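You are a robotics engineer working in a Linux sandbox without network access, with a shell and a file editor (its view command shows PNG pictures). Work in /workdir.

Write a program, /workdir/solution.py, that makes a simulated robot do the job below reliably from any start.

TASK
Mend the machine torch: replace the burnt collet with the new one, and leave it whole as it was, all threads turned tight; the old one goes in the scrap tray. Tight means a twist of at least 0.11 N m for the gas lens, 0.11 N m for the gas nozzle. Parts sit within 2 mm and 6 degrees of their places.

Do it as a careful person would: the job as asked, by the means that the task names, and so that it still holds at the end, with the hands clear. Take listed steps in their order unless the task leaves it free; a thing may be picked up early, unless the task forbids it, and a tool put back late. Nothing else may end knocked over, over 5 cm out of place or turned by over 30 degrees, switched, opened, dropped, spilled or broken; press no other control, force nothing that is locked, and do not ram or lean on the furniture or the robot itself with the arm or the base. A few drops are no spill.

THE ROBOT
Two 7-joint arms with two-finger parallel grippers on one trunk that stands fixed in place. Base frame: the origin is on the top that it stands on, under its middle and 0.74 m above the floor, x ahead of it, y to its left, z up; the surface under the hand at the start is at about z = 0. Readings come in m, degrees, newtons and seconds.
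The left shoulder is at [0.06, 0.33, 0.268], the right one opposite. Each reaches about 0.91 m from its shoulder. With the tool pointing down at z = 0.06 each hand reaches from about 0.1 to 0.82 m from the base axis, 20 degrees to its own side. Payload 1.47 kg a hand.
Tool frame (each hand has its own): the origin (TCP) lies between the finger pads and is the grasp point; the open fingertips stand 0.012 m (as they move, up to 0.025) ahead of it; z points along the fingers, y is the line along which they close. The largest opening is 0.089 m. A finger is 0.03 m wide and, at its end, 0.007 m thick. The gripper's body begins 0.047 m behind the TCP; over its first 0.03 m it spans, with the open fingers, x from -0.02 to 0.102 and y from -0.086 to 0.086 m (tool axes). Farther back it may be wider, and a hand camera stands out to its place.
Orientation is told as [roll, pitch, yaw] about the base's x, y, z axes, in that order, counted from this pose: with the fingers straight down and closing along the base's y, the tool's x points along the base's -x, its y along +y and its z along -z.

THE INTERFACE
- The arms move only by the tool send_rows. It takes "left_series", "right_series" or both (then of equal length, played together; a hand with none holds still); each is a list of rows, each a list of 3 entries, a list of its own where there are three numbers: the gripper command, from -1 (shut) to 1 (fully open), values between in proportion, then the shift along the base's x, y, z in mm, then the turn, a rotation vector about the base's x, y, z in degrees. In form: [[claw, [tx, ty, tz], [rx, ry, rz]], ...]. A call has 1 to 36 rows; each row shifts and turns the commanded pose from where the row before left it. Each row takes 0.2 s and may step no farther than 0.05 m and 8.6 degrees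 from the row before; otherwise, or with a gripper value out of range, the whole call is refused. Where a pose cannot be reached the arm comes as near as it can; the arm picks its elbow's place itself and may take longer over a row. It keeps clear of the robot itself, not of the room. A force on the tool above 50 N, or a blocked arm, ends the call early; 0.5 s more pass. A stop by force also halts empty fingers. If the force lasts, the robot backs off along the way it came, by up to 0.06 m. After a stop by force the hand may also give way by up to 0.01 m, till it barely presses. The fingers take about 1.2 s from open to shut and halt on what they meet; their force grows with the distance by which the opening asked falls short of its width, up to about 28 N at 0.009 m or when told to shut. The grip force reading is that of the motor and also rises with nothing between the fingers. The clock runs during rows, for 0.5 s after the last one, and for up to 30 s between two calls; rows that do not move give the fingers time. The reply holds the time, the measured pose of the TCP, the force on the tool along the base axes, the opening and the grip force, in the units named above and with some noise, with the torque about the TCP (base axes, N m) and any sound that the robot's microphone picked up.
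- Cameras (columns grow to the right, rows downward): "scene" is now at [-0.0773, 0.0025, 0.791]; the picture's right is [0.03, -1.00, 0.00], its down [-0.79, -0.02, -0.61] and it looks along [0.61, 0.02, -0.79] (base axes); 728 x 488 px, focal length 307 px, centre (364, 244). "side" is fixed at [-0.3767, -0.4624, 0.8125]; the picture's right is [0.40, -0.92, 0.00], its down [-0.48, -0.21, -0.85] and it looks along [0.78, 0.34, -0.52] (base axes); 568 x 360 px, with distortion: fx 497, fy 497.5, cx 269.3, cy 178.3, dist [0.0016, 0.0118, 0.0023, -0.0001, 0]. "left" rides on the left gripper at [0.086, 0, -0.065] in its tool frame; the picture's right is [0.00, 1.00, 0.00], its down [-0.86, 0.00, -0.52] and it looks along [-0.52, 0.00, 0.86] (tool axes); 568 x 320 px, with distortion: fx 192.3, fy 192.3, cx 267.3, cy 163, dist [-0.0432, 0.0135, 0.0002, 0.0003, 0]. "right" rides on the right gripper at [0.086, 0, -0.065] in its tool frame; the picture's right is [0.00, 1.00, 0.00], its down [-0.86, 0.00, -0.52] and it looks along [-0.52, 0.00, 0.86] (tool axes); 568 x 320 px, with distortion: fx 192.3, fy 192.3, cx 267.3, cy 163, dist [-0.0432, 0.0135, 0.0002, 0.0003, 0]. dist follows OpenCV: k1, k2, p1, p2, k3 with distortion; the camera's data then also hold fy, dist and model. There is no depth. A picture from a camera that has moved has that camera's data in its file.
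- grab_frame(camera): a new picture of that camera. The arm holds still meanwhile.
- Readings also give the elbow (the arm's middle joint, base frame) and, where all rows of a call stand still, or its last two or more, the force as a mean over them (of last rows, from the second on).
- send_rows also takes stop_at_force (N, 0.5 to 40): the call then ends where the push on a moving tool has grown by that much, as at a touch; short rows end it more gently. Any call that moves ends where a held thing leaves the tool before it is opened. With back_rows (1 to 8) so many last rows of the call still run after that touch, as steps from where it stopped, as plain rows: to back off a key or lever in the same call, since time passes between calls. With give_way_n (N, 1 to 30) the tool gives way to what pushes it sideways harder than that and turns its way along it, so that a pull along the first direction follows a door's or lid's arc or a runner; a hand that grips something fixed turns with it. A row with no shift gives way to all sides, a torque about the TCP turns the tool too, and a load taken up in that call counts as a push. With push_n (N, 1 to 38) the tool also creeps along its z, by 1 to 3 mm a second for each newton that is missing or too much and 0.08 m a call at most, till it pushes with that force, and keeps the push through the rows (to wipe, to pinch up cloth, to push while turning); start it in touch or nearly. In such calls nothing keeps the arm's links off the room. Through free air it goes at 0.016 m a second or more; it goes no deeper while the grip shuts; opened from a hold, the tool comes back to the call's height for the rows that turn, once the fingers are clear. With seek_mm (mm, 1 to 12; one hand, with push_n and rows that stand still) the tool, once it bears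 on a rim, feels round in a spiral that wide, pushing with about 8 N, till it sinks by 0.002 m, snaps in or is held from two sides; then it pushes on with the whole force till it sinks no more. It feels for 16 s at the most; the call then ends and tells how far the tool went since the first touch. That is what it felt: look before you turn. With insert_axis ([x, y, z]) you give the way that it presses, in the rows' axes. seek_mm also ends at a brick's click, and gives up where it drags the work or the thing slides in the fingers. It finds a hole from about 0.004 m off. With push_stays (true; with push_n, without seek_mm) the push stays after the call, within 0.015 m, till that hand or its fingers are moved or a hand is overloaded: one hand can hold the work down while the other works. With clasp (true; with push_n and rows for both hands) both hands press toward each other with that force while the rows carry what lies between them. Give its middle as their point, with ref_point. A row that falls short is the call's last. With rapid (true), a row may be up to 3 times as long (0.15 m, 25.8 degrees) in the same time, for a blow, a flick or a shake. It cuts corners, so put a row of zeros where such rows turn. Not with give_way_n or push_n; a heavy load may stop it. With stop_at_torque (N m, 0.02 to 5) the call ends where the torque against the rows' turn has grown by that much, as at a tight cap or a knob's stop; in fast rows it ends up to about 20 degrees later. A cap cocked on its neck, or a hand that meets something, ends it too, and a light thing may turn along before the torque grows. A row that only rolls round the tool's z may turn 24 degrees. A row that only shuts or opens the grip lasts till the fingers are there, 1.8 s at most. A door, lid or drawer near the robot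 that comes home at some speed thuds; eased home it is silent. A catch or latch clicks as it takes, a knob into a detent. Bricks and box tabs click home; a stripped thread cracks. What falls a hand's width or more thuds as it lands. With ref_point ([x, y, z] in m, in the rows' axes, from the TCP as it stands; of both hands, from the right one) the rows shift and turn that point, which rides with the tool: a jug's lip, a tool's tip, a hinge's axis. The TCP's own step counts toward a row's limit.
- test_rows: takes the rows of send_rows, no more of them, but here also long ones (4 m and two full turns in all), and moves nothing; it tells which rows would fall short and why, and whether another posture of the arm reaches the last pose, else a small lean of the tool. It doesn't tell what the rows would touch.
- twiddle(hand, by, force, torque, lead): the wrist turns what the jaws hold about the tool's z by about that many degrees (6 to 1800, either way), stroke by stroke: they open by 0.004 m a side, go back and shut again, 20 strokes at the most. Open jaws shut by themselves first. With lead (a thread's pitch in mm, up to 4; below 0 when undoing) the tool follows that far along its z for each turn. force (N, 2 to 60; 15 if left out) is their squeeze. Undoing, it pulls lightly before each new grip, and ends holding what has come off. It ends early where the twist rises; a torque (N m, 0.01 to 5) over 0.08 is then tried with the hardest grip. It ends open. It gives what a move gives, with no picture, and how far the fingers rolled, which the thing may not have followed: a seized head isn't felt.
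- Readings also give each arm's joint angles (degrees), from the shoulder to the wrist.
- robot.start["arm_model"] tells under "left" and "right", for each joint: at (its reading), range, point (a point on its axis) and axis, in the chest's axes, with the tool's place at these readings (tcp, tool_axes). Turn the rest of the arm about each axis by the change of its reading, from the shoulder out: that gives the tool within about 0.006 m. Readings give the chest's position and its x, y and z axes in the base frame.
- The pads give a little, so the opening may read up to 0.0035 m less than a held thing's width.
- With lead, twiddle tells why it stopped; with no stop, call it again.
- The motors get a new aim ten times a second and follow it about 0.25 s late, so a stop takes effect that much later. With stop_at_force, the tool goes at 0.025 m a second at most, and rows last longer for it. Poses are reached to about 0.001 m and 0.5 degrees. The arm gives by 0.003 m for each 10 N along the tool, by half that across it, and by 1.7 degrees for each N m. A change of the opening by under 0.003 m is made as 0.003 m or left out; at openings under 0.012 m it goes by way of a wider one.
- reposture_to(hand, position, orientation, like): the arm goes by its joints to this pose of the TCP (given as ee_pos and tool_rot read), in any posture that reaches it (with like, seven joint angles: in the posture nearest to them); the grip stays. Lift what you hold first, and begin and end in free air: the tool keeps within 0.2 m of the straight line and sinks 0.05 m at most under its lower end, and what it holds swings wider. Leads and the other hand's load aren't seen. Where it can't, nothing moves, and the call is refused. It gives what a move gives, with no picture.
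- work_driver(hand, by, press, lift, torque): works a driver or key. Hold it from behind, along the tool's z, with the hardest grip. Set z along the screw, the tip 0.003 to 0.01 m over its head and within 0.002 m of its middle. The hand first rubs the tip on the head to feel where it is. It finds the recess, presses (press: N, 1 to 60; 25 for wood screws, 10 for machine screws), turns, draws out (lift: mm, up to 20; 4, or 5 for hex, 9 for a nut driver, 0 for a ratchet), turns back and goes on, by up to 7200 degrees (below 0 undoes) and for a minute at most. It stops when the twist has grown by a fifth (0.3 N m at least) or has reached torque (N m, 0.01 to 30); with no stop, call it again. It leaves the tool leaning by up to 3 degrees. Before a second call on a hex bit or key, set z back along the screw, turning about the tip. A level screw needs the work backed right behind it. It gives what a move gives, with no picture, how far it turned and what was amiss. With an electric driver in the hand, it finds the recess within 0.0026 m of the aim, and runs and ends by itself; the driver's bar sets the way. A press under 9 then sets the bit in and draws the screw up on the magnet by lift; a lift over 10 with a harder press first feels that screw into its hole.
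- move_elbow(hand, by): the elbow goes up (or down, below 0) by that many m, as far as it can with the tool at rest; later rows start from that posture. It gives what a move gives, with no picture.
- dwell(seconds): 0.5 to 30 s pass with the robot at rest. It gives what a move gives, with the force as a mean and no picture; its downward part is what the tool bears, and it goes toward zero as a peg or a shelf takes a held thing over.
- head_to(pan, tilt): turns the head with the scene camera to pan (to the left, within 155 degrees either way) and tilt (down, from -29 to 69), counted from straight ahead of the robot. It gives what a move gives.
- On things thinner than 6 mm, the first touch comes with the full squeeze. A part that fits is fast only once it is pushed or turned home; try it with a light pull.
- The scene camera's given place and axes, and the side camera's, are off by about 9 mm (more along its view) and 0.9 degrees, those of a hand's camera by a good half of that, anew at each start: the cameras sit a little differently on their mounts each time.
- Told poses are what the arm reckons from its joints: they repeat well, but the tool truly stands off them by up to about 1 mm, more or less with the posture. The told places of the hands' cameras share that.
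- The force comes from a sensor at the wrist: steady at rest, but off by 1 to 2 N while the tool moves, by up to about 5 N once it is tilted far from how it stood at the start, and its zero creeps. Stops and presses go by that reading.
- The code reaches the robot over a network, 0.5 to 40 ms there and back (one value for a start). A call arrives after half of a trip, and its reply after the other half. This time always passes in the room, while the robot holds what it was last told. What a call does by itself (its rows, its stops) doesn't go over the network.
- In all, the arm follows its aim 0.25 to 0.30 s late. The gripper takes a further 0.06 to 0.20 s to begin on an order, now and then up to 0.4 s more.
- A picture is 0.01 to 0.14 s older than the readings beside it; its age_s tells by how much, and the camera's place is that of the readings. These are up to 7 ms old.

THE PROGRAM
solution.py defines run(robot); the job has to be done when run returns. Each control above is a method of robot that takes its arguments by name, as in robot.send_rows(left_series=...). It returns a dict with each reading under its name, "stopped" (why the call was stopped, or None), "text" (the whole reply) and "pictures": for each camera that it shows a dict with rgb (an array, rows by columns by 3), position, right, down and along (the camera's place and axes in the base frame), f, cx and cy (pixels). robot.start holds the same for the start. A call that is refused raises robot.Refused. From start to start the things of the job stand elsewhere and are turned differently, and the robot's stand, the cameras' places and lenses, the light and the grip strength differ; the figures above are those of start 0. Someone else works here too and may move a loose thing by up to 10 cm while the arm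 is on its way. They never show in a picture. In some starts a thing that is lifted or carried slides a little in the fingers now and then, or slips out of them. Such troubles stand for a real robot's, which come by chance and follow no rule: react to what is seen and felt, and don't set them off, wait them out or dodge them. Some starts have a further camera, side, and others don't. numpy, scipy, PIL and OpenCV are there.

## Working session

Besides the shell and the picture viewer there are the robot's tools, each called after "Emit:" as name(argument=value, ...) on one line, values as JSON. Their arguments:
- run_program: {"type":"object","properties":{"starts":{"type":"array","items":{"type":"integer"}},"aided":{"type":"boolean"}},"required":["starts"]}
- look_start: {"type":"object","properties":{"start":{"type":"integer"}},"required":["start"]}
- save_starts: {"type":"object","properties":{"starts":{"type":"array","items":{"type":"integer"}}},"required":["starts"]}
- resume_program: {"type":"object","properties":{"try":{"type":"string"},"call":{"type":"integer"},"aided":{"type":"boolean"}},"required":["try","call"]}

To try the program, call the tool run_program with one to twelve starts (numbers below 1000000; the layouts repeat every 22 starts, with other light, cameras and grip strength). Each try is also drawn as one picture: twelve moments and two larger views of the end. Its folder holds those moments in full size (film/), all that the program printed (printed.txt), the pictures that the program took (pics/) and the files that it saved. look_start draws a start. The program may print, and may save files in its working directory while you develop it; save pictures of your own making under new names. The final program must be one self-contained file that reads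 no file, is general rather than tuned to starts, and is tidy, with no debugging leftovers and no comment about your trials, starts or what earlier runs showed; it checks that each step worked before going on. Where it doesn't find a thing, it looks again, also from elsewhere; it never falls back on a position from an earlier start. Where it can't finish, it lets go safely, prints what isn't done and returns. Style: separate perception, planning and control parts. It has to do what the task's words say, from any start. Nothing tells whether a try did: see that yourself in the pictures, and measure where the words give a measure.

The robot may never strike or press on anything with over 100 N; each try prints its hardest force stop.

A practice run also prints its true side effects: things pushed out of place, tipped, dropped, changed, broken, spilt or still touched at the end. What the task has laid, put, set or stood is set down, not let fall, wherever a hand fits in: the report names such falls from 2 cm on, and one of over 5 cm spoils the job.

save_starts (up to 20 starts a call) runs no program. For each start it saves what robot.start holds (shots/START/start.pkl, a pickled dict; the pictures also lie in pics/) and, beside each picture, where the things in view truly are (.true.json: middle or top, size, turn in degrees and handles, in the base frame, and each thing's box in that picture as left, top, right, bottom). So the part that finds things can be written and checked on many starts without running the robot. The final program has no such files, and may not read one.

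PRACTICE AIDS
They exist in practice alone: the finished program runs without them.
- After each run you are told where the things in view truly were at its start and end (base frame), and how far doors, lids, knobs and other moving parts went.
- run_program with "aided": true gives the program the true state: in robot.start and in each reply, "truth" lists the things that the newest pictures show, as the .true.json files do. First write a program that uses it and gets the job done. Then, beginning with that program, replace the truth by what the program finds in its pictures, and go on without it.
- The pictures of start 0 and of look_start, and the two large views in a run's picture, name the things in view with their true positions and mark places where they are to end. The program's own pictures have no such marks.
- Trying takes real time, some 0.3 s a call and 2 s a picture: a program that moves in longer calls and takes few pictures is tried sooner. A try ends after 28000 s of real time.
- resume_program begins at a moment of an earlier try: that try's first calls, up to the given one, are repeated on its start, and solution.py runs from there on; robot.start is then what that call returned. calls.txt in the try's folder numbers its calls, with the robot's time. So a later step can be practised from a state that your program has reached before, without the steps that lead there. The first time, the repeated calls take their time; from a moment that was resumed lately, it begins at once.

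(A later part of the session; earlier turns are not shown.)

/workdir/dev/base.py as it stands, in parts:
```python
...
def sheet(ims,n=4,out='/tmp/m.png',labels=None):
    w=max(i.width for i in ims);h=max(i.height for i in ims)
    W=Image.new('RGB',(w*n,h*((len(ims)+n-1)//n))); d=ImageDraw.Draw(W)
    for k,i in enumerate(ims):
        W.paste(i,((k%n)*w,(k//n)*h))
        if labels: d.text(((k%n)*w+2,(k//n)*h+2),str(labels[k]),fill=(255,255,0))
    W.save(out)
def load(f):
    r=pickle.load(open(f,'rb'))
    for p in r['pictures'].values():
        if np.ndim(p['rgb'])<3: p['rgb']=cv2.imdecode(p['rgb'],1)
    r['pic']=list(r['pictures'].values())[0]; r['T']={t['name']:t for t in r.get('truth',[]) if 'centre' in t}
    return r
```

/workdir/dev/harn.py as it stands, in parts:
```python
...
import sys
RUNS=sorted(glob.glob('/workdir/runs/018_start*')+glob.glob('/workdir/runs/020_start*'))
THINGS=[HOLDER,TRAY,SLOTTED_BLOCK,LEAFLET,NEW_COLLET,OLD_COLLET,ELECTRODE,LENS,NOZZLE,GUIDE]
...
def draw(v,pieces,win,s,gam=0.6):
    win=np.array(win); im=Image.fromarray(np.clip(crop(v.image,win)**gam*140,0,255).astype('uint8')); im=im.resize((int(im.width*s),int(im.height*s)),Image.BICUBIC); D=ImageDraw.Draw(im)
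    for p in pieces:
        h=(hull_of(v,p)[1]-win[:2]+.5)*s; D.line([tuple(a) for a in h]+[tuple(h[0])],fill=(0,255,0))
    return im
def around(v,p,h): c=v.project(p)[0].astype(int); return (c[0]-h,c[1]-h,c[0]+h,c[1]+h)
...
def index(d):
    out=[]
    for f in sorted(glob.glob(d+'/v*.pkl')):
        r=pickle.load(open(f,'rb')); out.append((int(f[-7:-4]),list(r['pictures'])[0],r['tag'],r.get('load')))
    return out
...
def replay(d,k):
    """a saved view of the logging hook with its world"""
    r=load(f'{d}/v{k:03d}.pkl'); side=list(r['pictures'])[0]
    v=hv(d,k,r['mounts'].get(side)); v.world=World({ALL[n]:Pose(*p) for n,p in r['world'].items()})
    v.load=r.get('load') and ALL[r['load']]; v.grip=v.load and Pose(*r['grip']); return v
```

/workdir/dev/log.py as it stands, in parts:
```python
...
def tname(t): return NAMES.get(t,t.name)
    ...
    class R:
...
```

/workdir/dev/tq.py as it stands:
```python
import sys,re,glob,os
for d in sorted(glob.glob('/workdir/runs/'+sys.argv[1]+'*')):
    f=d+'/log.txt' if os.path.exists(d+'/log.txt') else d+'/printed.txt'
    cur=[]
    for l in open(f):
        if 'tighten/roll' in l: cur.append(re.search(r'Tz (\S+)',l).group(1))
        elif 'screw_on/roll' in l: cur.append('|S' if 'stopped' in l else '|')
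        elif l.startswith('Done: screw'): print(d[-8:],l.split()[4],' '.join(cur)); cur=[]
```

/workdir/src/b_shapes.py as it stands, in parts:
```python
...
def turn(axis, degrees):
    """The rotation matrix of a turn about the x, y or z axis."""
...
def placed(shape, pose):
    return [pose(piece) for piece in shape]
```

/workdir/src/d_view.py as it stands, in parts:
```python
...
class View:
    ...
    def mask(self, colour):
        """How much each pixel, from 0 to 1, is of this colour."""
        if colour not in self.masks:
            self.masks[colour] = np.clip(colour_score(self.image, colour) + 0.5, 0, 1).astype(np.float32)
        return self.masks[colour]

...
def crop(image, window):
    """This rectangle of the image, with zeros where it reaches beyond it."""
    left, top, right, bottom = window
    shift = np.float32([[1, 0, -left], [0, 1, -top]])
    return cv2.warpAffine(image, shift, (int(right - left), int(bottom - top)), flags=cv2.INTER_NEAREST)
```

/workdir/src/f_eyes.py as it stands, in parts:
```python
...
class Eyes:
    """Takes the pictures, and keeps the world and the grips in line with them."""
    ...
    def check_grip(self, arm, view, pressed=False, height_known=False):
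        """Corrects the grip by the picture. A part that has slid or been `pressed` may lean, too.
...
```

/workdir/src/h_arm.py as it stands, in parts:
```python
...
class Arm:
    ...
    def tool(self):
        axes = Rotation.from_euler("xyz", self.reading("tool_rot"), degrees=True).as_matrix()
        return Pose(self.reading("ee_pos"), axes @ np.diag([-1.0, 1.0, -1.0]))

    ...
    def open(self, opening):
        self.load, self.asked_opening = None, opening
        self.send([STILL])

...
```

```bash
cd /workdir; grep -n -A14 "v025 " runs/022_start415/printed.txt | cut -c1-250; grep -n -B8 "v025 " runs/022_start415/printed.txt | cut -c1-250;  grep -n -A8 "v015 " runs/022_start411/printed.txt | cut -c1-250; grep "start415 lens" <(python3 dev/tq.py 022)
```

```text
182:   v025 right carry
183-   * check_grip None new collet at [ 0.223  -0.1017  0.117 ] yaw -30.6 lean 7.6 ERR [ 0.1  0.1 -1.6] tyaw 172.0 ttilt 0 cpu 0.1
184-   * refine True torch at [ 0.2246 -0.0993  0.    ] yaw -90.9 lean 0.0 ERR [-0.4  0.7] cpu 0.1
185-      r insert/move/follow 2 t 293.7 p [0.2232, -0.1023, 0.1633] e [ 0.  -0.  -0.1] r [0.1, 7.8, -120.8] F [0.1, -0.3, 0.0] Tz -0.01 w 0.0119 j [-83, 54, 137, 162, -40, 60, 26] 
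186-      r insert/move/follow 2 t 294.6 p [0.2233, -0.1023, 0.157] e [ 0.1 -0.  -0.4] r [0.1, 7.7, -120.8] F [-0.2, -0.4, -0.2] Tz -0.01 w 0.0119 j [-84, 53, 137, 163, -40, 59, 26] 
187-      r insert/feel/follow 9 t 295.9 p [0.2234, -0.1019, 0.1514] e [ 0.2  0.4 -0. ] r [0.1, 7.7, -120.8] F [-0.2, -1.0, 0.6] Tz -0.01 w 0.0119 j [-84, 52, 136, 163, -40, 57, 26] stopped in row 4 (right hand): the force on the tool changed by as m
188-      r put/insert/seek 2 t 302.0 p [0.2235, -0.1036, 0.1397] e [0. 0. 0.] r [-0.7, 8.1, -120.9] F [0.3, 0.5, 0.5] Tz 0.0 w 0.0119 j [-84, 52, 134, 165, -42, 55, 26] the right tool went since the first touch: [0.0, -0.0017, -0.0116] | stopped in 
189-      r insert/move/follow 2 t 302.9 p [0.2235, -0.1037, 0.1598] e [ 0.  -0.1  0.4] r [-0.7, 8.0, -120.9] F [-0.2, -0.4, -0.1] Tz -0.02 w 0.0119 j [-84, 54, 136, 163, -40, 59, 25] 
190-      r insert/move/follow 2 t 303.9 p [0.2231, -0.1019, 0.1637] e [-0.1  0.4  0.3] r [-0.1, 7.7, -120.8] F [-0.1, -0.5, 0.1] Tz -0.01 w 0.0119 j [-83, 54, 137, 162, -39, 60, 26] 
191-   v026 right insert
192-   * check_grip None new collet at [ 0.2242 -0.0995  0.1173] yaw -30.8 lean 1.8 ERR [ 0.4  0.9 -2.2] tyaw 172.0 ttilt 6 cpu 0.1
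193-   * refine True torch at [ 0.2244 -0.0991  0.    ] yaw -90.9 lean 0.0 ERR [-0.6  0.9] cpu 0.1
194-      r insert/move/follow 2 t 305.1 p [0.2227, -0.1023, 0.1632] e [ 0.2  0.4 -0.1] r [0.2, 9.9, -120.8] F [0.0, -0.3, -0.1] Tz 0.0 w 0.0119 j [-85, 56, 138, 164, -41, 59, 26] 
195-      r insert/move/follow 2 t 306.0 p [0.222, -0.1028, 0.1575] e [-0.5 -0.1  0.2] r [0.1, 9.9, -120.8] F [-0.1, -0.2, -0.1] Tz -0.01 w 0.0119 j [-85, 55, 137, 165, -42, 58, 27] 
196-      r insert/feel/follow 9 t 307.3 p [0.2224, -0.1025, 0.1513] e [-0.1  0.2 -0. ] r [0.2, 9.8, -120.7] F [-0.6, -1.4, 0.3] Tz -0.01 w 0.0119 j [-85, 55, 136, 165, -43, 57, 27] stopped in row 4 (right hand): the force on the tool changed by as m
174-      r approach/travel/follow 10 t 282.6 p [0.355, 0.1989, 0.1064] e [-0.2 -0.1 -0.1] r [0.2, -0.1, -90.2] F [-0.1, -0.2, -0.3] Tz -0.01 w 0.0325 j [22, 46, 52, 89, -39, 64, -6] 
175-   v024 right approach
176-   * refine True new collet at [0.3511 0.2002 0.    ] yaw 0.0 lean 0.0 ERR [ 0.1  1.2 -0.5] tyaw -153.0 ttilt 0 cpu 0.0
177-      r approach/move/follow 3 t 283.9 p [0.3508, 0.2, 0.0633] e [-0.3 -0.2 -0.2] r [0.1, -0.1, -90.2] F [-0.4, -0.5, 0.1] Tz -0.02 w 0.0325 j [22, 50, 51, 91, -43, 60, -3] 
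178-      r pick/feel/follow 5 t 285.5 p [0.3514, 0.2001, 0.0466] e [ 0.3 -0.1 -0.4] r [0.2, -0.1, -90.2] F [0.3, -0.2, -0.3] Tz -0.01 w 0.0325 j [23, 51, 49, 91, -44, 58, -3] 
179-      r transfer/pick/shut_on 1 t 286.9 p [0.3513, 0.2001, 0.0467] e [ 0.2 -0.1 -0.3] r [0.2, -0.1, -90.2] F [0.2, -0.2, -0.2] Tz -0.01 w 0.0119 j [23, 51, 49, 91, -44, 58, -3] 
180-      r pick/feel/follow 4 t 288.3 p [0.3513, 0.2006, 0.0624] e [0.2 0.4 0.4] r [0.2, -0.1, -90.2] F [-0.3, -0.2, -0.6] Tz -0.01 w 0.0119 j [23, 50, 50, 90, -43, 60, -3] 
181-      r carry/travel/follow 18 t 292.5 p [0.2248, -0.0994, 0.1634] e [-0.3  0.2 -0.2] r [0.0, 0.1, -120.6] F [0.3, -0.3, -0.1] Tz -0.02 w 0.0119 j [-78, 46, 135, 156, -34, 65, 24] 
182:   v025 right carry
124:   v015 left carry
125-   * check_grip None gas lens at [0.499  0.1949 0.0814] yaw -89.8 lean 0.1 ERR [ 1.   0.9 -0.6] tyaw -84.0 ttilt 0 cpu 0.1
126-      l put/move/follow 4 t 227.8 p [0.4994, 0.1949, 0.0385] e [ 0.2  0.5 -0.1] r [-0.1, 0.0, -119.8] F [-0.4, -0.1, -0.5] Tz 0.0 w 0.022 j [73, 30, -56, 128, 40, 41, 48] 
127-      l put/feel/follow 10 t 229.7 p [0.4993, 0.1945, 0.0301] e [ 0.1  0.1 -0. ] r [-0.1, 0.0, -119.9] F [0.0, 0.1, 0.2] Tz 0.0 w 0.022 j [72, 31, -54, 128, 41, 40, 47] stopped in row 7 (left hand): the force on the tool changed by as much as was
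128-      l transfer/put/open 1 t 230.8 p [0.4993, 0.1945, 0.0301] e [ 0.1  0.1 -0. ] r [-0.1, 0.0, -119.9] F [0.1, 0.1, 0.2] Tz 0.01 w 0.0425 j [72, 31, -54, 128, 41, 40, 47] 
129-      l put/move/follow 3 t 231.9 p [0.4994, 0.195, 0.0624] e [ 0.2  0.6 -0.1] r [-0.1, 0.0, -119.8] F [0.1, 0.1, -0.1] Tz 0.01 w 0.0425 j [76, 27, -60, 128, 35, 43, 51] 
130-   v016 left put
131-Done: unscrew the gas lens.
132-      l pick/approach/open 1 t 233.1 p [0.4994, 0.195, 0.0623] e [ 0.2  0.6 -0.2] r [-0.1, 0.0, -119.8] F [0.0, 0.2, -0.1] Tz 0.01 w 0.0244 j [76, 27, -60, 128, 35, 43, 51] 
start415 lens | | | | |S 0.1 0.1 0.09 0.15 0.15 0.16 0.17 0.15 0.12 0.11 0.09 0.05 0.19 0.18 0.16 0.01 0.0 -0.04 |S 0.11 0.19 0.0 -0.02 0.01 0.16 |S 0.08 0.03 -0.02 -0.02 |S -0.04 0.01 -0.03 0.06 |S 0.03 0.17 -0.02 -0.03 |S 0.0 0.0 -0.01 0.0 |S 0.18 0.17 0.01 0.01 -0.02 0.24 0.2 0.4 0.33
```

```bash
cd /workdir; cat > /tmp/b.py <<'E'
exec(open('/workdir/dev/harn.py').read())
from types import SimpleNamespace as NS
ims=[]
for d,k in (('022_start415',25),('022_start411',15),('022_start398',15),('022_start413',15)):
    v=replay('/workdir/runs/'+d,k); pose=v.tool*v.grip
    arm=NS(load=v.load,tool=v.tool,grip=v.grip); Eyes(None,v.world).check_grip(arm,v); f=v.tool*arm.grip
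    w=around(v,pose(v.load.middle),40)
    ims+=[draw(v,[],w,4),draw(v,placed(v.load.shape,pose),w,4),draw(v,placed(v.load.shape,f),w,4)]
    m=Image.fromarray((crop(v.mask(v.load.colour),np.array(w))*255).astype('uint8')).convert('RGB').resize((320,320)); ims.append(m)
sheet(ims,4)
E
python3 /tmp/b.py
```

```text
(no output)
```

View /tmp/m.png

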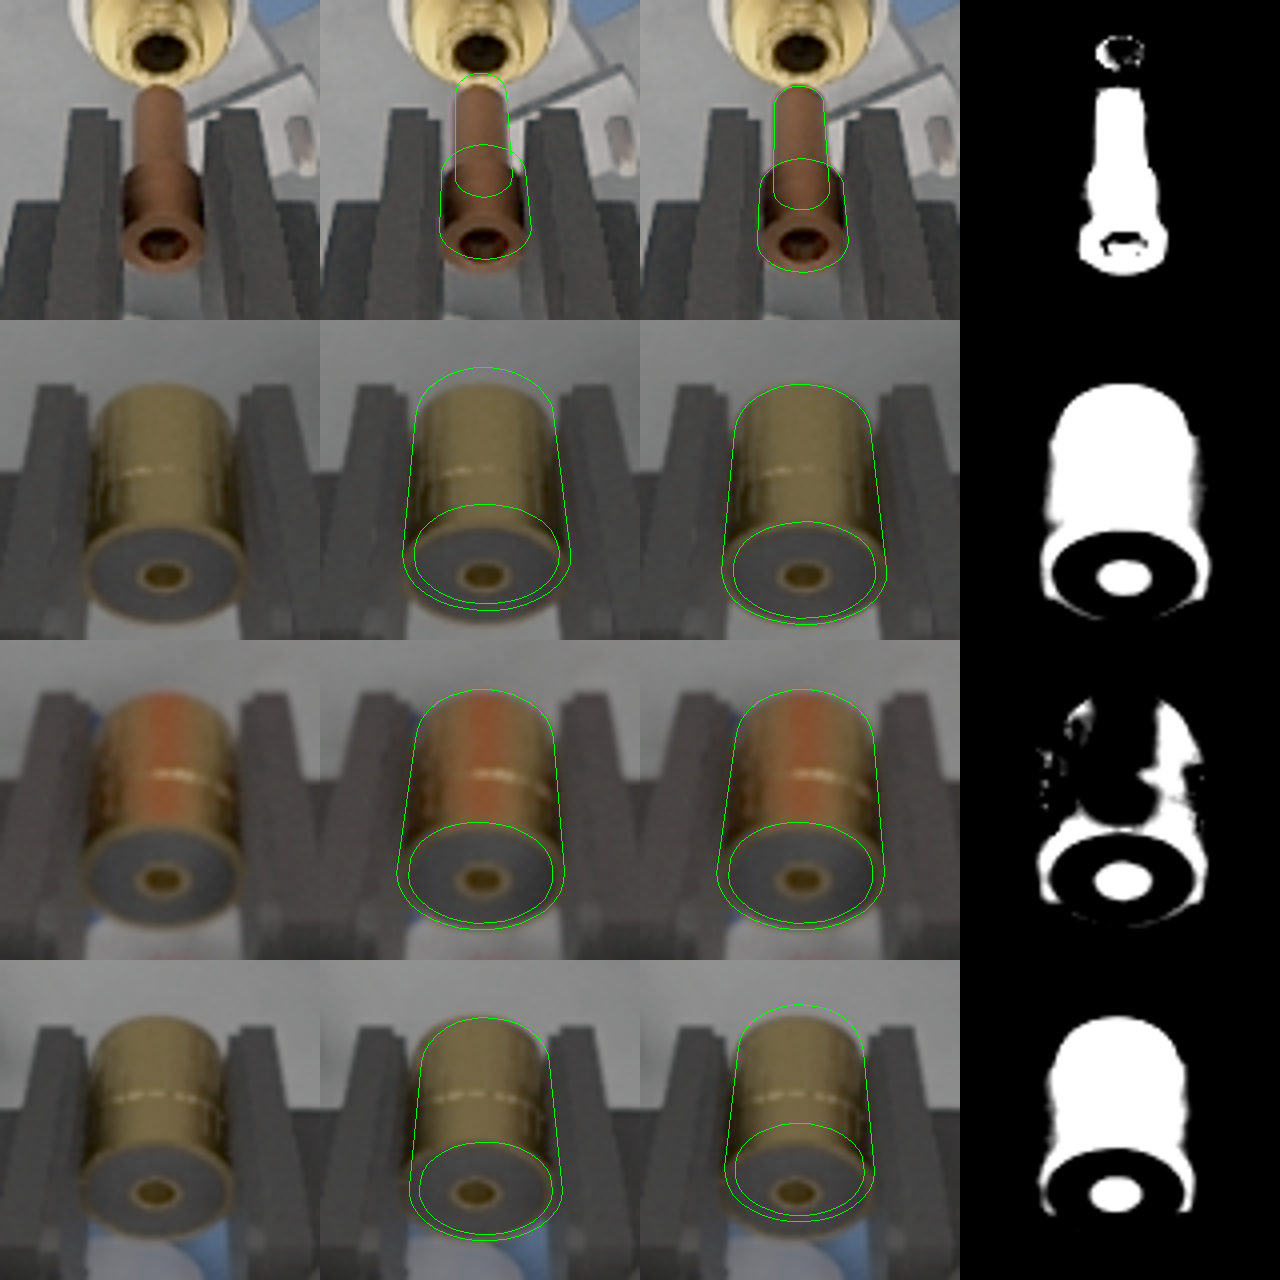

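```bash
cd /workdir; cat > /tmp/a.py <<'E'
exec(open('/workdir/dev/harn.py').read())
from types import SimpleNamespace as NS
res={}
def _mid(thing,pose):
    c=np.vstack(thing.shape); return pose((c.min(0)+c.max(0))/2)
for d in sorted(glob.glob('/workdir/runs/02[12]_*')):
    for k,side,tag,ld in index(d):
        if ld and tag=='carry':
            v=replay(d,k); t=v.r['T'].get(tname(v.load))
            if not t: continue
            pose=v.tool*v.grip; R=turn('z',-v.tool.yaw)
            true=R@(t['centre']-_mid(v.load,pose))*1000
            arm=NS(load=v.load,tool=v.tool,grip=v.grip)
            Eyes(None,v.world).check_grip(arm,v); f=v.tool*arm.grip
            e=R@(_mid(v.load,f)-_mid(v.load,pose))*1000
            res.setdefault(ld,[]).append((d[-3:],k,true.round(1),t['tilt'],e.round(1),round(float(np.degrees(np.arcsin((R@f.axes[:,2])[0]))),1)))
for ld,l in res.items():
    A=np.array([x[2] for x in l]); B=np.array([x[4] for x in l]); m=np.median(A,0)
    print(ld,'true median',m,'mad',np.median(np.abs(A-m),0),'err median',np.median(B-A,0),'mad',np.median(np.abs(B-A-np.median(B-A,0)),0))
    for x in l:
        if np.abs(x[2]-m).max()>1.2 or np.abs(x[4]-x[2]+m).max()>1.2: print('   ',*x)
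E
python3 /tmp/a.py
```

```text
wire guide true median [0. 0. 0.] mad [0.8 0.4 0.2] err median [ 0.05 -0.05  0.  ] mad [1.   0.45 0.2 ]
    396 39 [-0.9 -1.2  0.3] 0 [ 0.1  0.2 -0. ] 0.2
    398 9 [0.4 1.1 0.2] 0 [-0.1 -0.4 -0. ] 0.0
    398 39 [ 1.1  1.  -0.6] 0 [ 0.1 -0.5  0. ] 0.1
    399 9 [-1.7  0.6 -3.8] 4 [-1.3  0.3 -4. ] -3.3
    400 9 [0.1 1.3 0.1] 0 [ 0.3 -0.4  0. ] 0.2
    401 9 [0.9 0.9 0.1] 0 [-0.5 -0.4 -0. ] -0.2
    401 39 [ 1.6  0.4 -0. ] 0 [-0.5  0.2  0. ] -0.1
    411 9 [ 1.4 -0.   0. ] 0 [-0.5 -0.8  0. ] 0.2
    412 9 [-1.3  0.   0. ] 0 [0.  0.1 0. ] -0.1
    412 44 [-1.8 -0.6 -0.2] 0 [-0.3 -0.1  0. ] 0.0
    413 9 [-1.7  0.4 -0.6] 0 [ 0.2  1.  -0. ] -0.2
    413 39 [-1.7 -0.1 -6.7] 0 [ 0.2 -0.4 -5.8] 0.7
gas nozzle true median [ 0.1   0.05 -0.15] mad [0.7  0.55 0.3 ] err median [-0.2 -0.1  0.1] mad [0.8 0.5 0.2]
    rt1 36 [-0.5 -1.1  0.6] 0 [-0.6  0.2 -0. ] -0.1
    396 12 [-0.9 -1.1  0.1] 0 [-0.2  0.3  0. ] -0.2
    396 36 [-1.3 -1.1 -0.2] 0 [-0.   0.1  0. ] -0.1
    398 12 [-1.2  0.   0.2] 0 [ 0.  -0.1  0. ] 0.1
    398 36 [-1.1  0.9 -0.2] 0 [-0.1 -0.3  0. ] 0.0
    399 15 [-2.   0.2 -0.2] 0 [-1.2  0.5 -0. ] -0.1
    399 39 [ 0.2  0.2 -3.7] 0 [-0.   0.6 -3.6] 0.0
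    400 36 [ 0.9  1.5 -0.2] 0 [-0.6 -0.2  0. ] 0.0
    401 36 [  0.1   0.8 -15.8] 0 [ -0.    0.2 -15.2] 0.3
    402 12 [ 1.3 -0.4 -3.4] 0 [-0.  -0.5 -4.1] 0.1
    413 12 [1.5 0.5 0.2] 0 [ 0.   0.4 -2.5] -0.2
    413 36 [-1.3 -0.1  0.3] 0 [-1.3  1.1  0. ] 0.1
gas lens true median [0.25 0.35 0.1 ] mad [0.7 0.6 0.3] err median [-0.35 -0.1  -0.1 ] mad [0.85 0.6  0.3 ]
    rt1 15 [ 0.6 -1.2  0.4] 0 [0.3 0.2 0. ] -0.1
    rt1 33 [-0.5 -1.1 -0. ] 0 [-0.4 -0.1  0. ] 0.2
    396 33 [-1.1 -0.5 -0.9] 0 [-0.2  0.3  0. ] -0.2
    400 15 [-0.5  1.7 -0.1] 0 [-1.6 -0.6  0. ] 0.1
    400 33 [1.6 1.4 0.3] 0 [-0.5 -0.5  0. ] -0.1
    402 15 [-0.5 -1.1 -0.8] 0 [ 0.3 -0.2  0. ] 0.1
    402 33 [ 2.  -0.4  0.6] 0 [ 0.  -0.4  0. ] 0.1
    410 15 [ 1.6 -0.4  0.1] 0 [-0.5 -0.6  0. ] 0.0
    410 34 [ 1.  -0.1 -0.2] 0 [-0.5  0.1  0. ] -0.1
    411 15 [-1.3  0.4  0.6] 0 [-3.3  0.3  0. ] 0.1
    412 15 [ 0.3 -0.7 -0.4] 0 [0.6 0.2 0. ] -0.1
    413 15 [1.6 0.4 0.7] 0 [ 0.   0.9 -3.4] 0.1
    413 33 [ 0.3 -0.3  0.2] 0 [0.5 0.7 0. ] -0.0
    415 15 [0.5 0.5 0.4] 0 [-1.   0.3  0. ] -0.1
electrode true median [-0.05  0.05 -0.2 ] mad [0.4  0.5  0.45] err median [ 0.45 -0.25  0.2 ] mad [0.6  0.7  0.45]
    396 18 [-1.1 -0.9 -0.4] 0 [-0.2  0.3  0. ] -0.0
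    398 18 [-1.3  0.7 -0.8] 0 [ 1.3 -0.4  0. ] 0.0
    400 30 [0.8 1.3 0.8] 0 [-0.7 -0.4  0. ] 0.0
    401 18 [ 0.   1.  -0.9] 0 [ 1.6 -0.  -0. ] -0.1
    402 18 [-0.4 -0.7 -2.2] 0 [ 0.5 -0.1  0. ] 0.1
    402 30 [ 0.1 -0.4  0.3] 0 [-1.4 -0.4  0. ] -0.2
    405 30 [0.3 0.6 0.1] 1 [-1.3 -0.3 -0. ] 0.1
    410 18 [0.5 0.4 0.3] 0 [-0.7 -0.4  0. ] -0.1
    412 35 [-1.1 -0.  -1.3] 0 [ 0.9 -0.1  0. ] 0.2
    413 18 [-1.4 -0.2 -0.7] 1 [-0.6  0.6  0. ] -0.1
    413 30 [-0.9 -0.1 -0.2] 0 [0.5 0.7 0. ] -0.1
burnt collet true median [-0.2  0.2  0. ] mad [0.8 0.4 0.3] err median [ 0.  -0.2  0. ] mad [0.7 0.4 0.3]
    rt1 22 [-0.2 -0.8  0.2] 0 [-0.3  0.6  0. ] 0.2
    400 22 [0.1 1.7 0.5] 0 [-0.6 -0.3  0. ] 0.0
    402 22 [ 1.1  0.2 -0.3] 1 [ 0.2 -0.  -0. ] 0.2
    410 22 [ 1.  -0.5 -1.4] 1 [ 1.2 -0.5  0. ] 0.0
    411 27 [0.6 0.6 0.1] 1 [-0.6  0.2 -0. ] 0.0
    415 22 [-0.5  0.3 -1.3] 0 [0.6 0.4 0. ] 0.1
new collet true median [-0.4  0.2  0.1] mad [0.8 0.3 0.3] err median [-0.2 -0.2 -0.1] mad [0.7 0.4 0.3]
    rt1 25 [-0.5 -1.1 -0.5] 1 [0.4 0.1 0. ] 0.0
    396 25 [-1.8 -1.  -0.2] 0 [-0.1  0.1  0. ] 0.0
    400 25 [ 0.9  1.7 -0.5] 0 [ 0.2 -0.2  0. ] 0.1
    402 25 [ 0.9 -0.1  0.3] 1 [ 0.2 -0.3 -0. ] 0.1
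    405 25 [0.5 0.3 0.1] 0 [-0.8 -0.1 -0. ] 0.2
    410 25 [ 0.8  0.2 -0.3] 1 [-0.1  0.4  0. ] 0.2
    413 25 [-1.6  0.2 -0.4] 1 [-0.1  0.9  0. ] 0.1
    415 25 [-1.   0.4  1.7] 0 [-2.8  0.3  0. ] -0.1
```

```bash
cd /workdir; for d in runs/02[012]_*; do awk -v d=$d '/insert\/feel/{f=$0} /insert\/seek/{s=s" SEEK " substr($0,index($0,"first touch"),200)} /^Done: (fit|screw|pull)/{if(s)print d,$0,s; s=""}' $d/printed.txt; done | cut -c1-330; grep -h "insert/feel" runs/022_start396/printed.txt | cut -c1-330
```

```text
runs/020_start301 Done: fit the wire guide.  SEEK first touch: [-0.0001, -0.0018, -0.0149] | stopped in row 2 (left hand): it sank and bears again, or is held from two sides; the commanded pose is now the measured one
runs/020_start303 Done: fit the new collet.  SEEK first touch: [0.0006, 0.0006, -0.0001] | stopped in row 2 (left hand): it sank and bears again, or is held from two sides; the commanded pose is now the measured one
runs/020_start303 Done: screw the gas lens on.  SEEK first touch: [-0.0022, 0.0003, -0.0037] | stopped in row 2 (left hand): it sank and bears again, or is held from two sides; the commanded pose is now the measured one
runs/020_start303 Done: fit the wire guide.  SEEK first touch: [-0.0014, -0.0006, -0.0149] | stopped in row 2 (left hand): it sank and bears again, or is held from two sides; the commanded pose is now the measured one
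runs/020_start304 Done: fit the electrode.  SEEK first touch: [-0.0041, -0.003, -0.0003] | stopped in row 2 (right hand): it sank and bears again, or is held from two sides; the commanded pose is now the measured one
runs/020_start305 Done: fit the new collet.  SEEK first touch: [-0.001, -0.0011, -0.0001] | stopped in row 2 (right hand): it sank and bears again, or is held from two sides; the commanded pose is now the measured one
runs/020_start307 Done: fit the electrode.  SEEK first touch: [-0.0011, 0.0005, -0.0005] | stopped in row 2 (right hand): it sank and bears again, or is held from two sides; the commanded pose is now the measured one
runs/020_start307 Done: fit the wire guide.  SEEK first touch: [0.0003, 0.0001, 0.0]
runs/020_start309 Done: fit the wire guide.  SEEK first touch: [0.0004, -0.0014, -0.0149] | stopped in row 2 (right hand): it sank and bears again, or is held from two sides; the commanded pose is now the measured one
runs/020_start310 Done: fit the new collet.  SEEK first touch: [-0.0003, 0.0011, -0.0003] | stopped in row 2 (right hand): it sank and bears again, or is held from two sides; the commanded pose is now the measured one
runs/020_start317 Done: fit the new collet.  SEEK first touch: [-0.0011, -0.0006, -0.0001] | stopped in row 2 (right hand): it sank and bears again, or is held from two sides; the commanded pose is now the measured one
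runs/020_start317 Done: fit the electrode.  SEEK first touch: [-0.001, 0.0012, -0.0007]
runs/020_start317 Done: screw the gas lens on.  SEEK first touch: [-0.0013, -0.0006, -0.003] | stopped in row 2 (right hand): it sank and bears again, or is held from two sides; the commanded pose is now the measured one
runs/020_start317 Done: fit the wire guide.  SEEK first touch: [-0.0005, 0.0, -0.0135] | stopped in row 2 (right hand): it sank and bears again, or is held from two sides; the commanded pose is now the measured one
runs/021_start1 Done: screw the gas lens on.  SEEK first touch: [-0.0003, -0.0001, 0.0] | stopped in row 2 (right hand): it sank and bears again, or is held from two sides; the commanded pose is now the measured one
runs/022_start396 Done: screw the gas lens on.  SEEK first touch: [0.0001, -0.0001, 0.0]
runs/022_start396 Done: fit the wire guide.  SEEK first touch: [-0.0002, -0.0005, 0.0002] | stopped in row 2 (right hand): it sank and bears again, or is held from two sides; the commanded pose is now the measured one
runs/022_start398 Done: fit the new collet.  SEEK first touch: [-0.0013, 0.0001, -0.0002] | stopped in row 2 (right hand): it sank and bears again, or is held from two sides; the commanded pose is now the measured one
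runs/022_start398 Done: screw the gas lens on.  SEEK first touch: [-0.0017, -0.0018, -0.0029] | stopped in row 2 (right hand): it sank and bears again, or is held from two sides; the commanded pose is now the measured one
runs/022_start399 Done: screw the gas lens on.  SEEK first touch: [-0.0002, -0.0005, -0.0029] | stopped in row 2 (right hand): it sank and bears again, or is held from two sides; the commanded pose is now the measured one
runs/022_start401 Done: screw the gas lens on.  SEEK first touch: [-0.0006, -0.0002, -0.0026] | stopped in row 2 (right hand): it sank and bears again, or is held from two sides; the commanded pose is now the measured one
runs/022_start405 Done: fit the new collet.  SEEK first touch: [-0.0005, 0.0003, -0.0005] | stopped in row 2 (right hand): it sank and bears again, or is held from two sides; the commanded pose is now the measured one
runs/022_start405 Done: screw the gas nozzle on.  SEEK first touch: [-0.0011, 0.0007, 0.0001]
runs/022_start410 Done: fit the new collet.  SEEK first touch: [-0.0009, -0.0008, -0.0002] | stopped in row 2 (right hand): it sank and bears again, or is held from two sides; the commanded pose is now the measured one
runs/022_start410 Done: fit the wire guide.  SEEK first touch: [-0.0003, -0.0002, 0.0]
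runs/022_start411 Done: fit the new collet.  SEEK first touch: [0.0007, -0.0002, 0.0] | stopped in row 2 (left hand): it sank and bears again, or is held from two sides; the commanded pose is now the measured one
runs/022_start412 Done: fit the new collet.  SEEK first touch: [-0.0014, 0.001, -0.0021] | stopped in row 2 (left hand): it sank and bears again, or is held from two sides; the commanded pose is now the measured one
runs/022_start412 Done: screw the gas nozzle on.  SEEK first touch: [-0.0012, -0.0003, -0.0027] | stopped in row 2 (right hand): it sank and bears again, or is held from two sides; the commanded pose is now the measured one
runs/022_start413 Done: screw the gas lens on.  SEEK first touch: [-0.0023, 0.0002, -0.0035] | stopped in row 2 (left hand): it sank and bears again, or is held from two sides; the commanded pose is now the measured one
runs/022_start415 Done: fit the new collet.  SEEK first touch: [0.0, -0.0017, -0.0116] | stopped in row 2 (right hand): it sank and bears again, or is held from two sides; the commanded pose is now the measured one SEEK first touch: [-0.0001, -0.0019, -0.0101] | stopped in row 2 (right hand): it sank and bears again, or is held 
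      r insert/feel/follow 10 t 249.5 p [0.4604, -0.0689, 0.0705] e [-0.1 -0.1 -0. ] r [0.0, 0.8, -150.6] F [1.0, 0.2, 0.1] Tz 0.0 w 0.0039 j [-8, 20, 42, 126, -21, 39, 19] stopped in row 9 (right hand): the force on the tool changed by as much as was asked; the commanded pose now lies on the row's line, as far along as the tool
      r insert/feel/follow 9 t 288.9 p [0.6001, -0.0733, 0.1334] e [-0.1  0.6 -0. ] r [0.1, 1.1, -150.6] F [-0.3, -0.2, 1.1] Tz 0.0 w 0.0123 j [-3, 34, 36, 93, -22, 59, 10] stopped in row 9 (right hand): the force on the tool changed by as much as was asked; the commanded pose now lies on the row's line, as far along as the tool
      r insert/feel/follow 12 t 314.6 p [0.601, -0.0727, 0.1488] e [ 0.4  0.7 -0. ] r [0.0, 0.2, -150.5] F [0.0, 0.0, 1.0] Tz -0.01 w 0.0039 j [-3, 34, 36, 90, -22, 62, 9] stopped in row 11 (right hand): the force on the tool changed by as much as was asked; the commanded pose now lies on the row's line, as far along as the tool
      r insert/feel/follow 17 t 336.3 p [0.6011, -0.0733, 0.1357] e [ 0.2  0.  -0. ] r [0.0, 0.1, -151.0] F [-0.3, -0.5, -0.5] Tz 0.0 w 0.0221 j [-3, 35, 36, 91, -23, 61, 10] stopped in row 16 (right hand): the force on the tool changed by as much as was asked; the commanded pose now lies on the row's line, as far along as the t
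      r insert/feel/follow 19 t 451.8 p [0.6006, -0.0736, 0.1313] e [-0.2 -0.2 -0. ] r [-0.2, 0.0, -150.4] F [-0.2, 0.0, 0.4] Tz 0.0 w 0.0356 j [0, 34, 31, 91, -19, 60, 7] stopped in row 18 (right hand): the force on the tool changed by as much as was asked; the commanded pose now lies on the row's line, as far along as the tool
      r insert/feel/follow 9 t 536.0 p [0.6466, -0.074, 0.1276] e [ 0.6 -0.3 -0. ] r [0.1, -0.2, 179.4] F [1.3, 0.1, -0.8] Tz -0.01 w 0.0361 j [12, 39, 15, 78, -10, 63, 30] stopped in row 6 (right hand): the force on the tool changed by as much as was asked; the commanded pose now lies on the row's line, as far along as the tool
```

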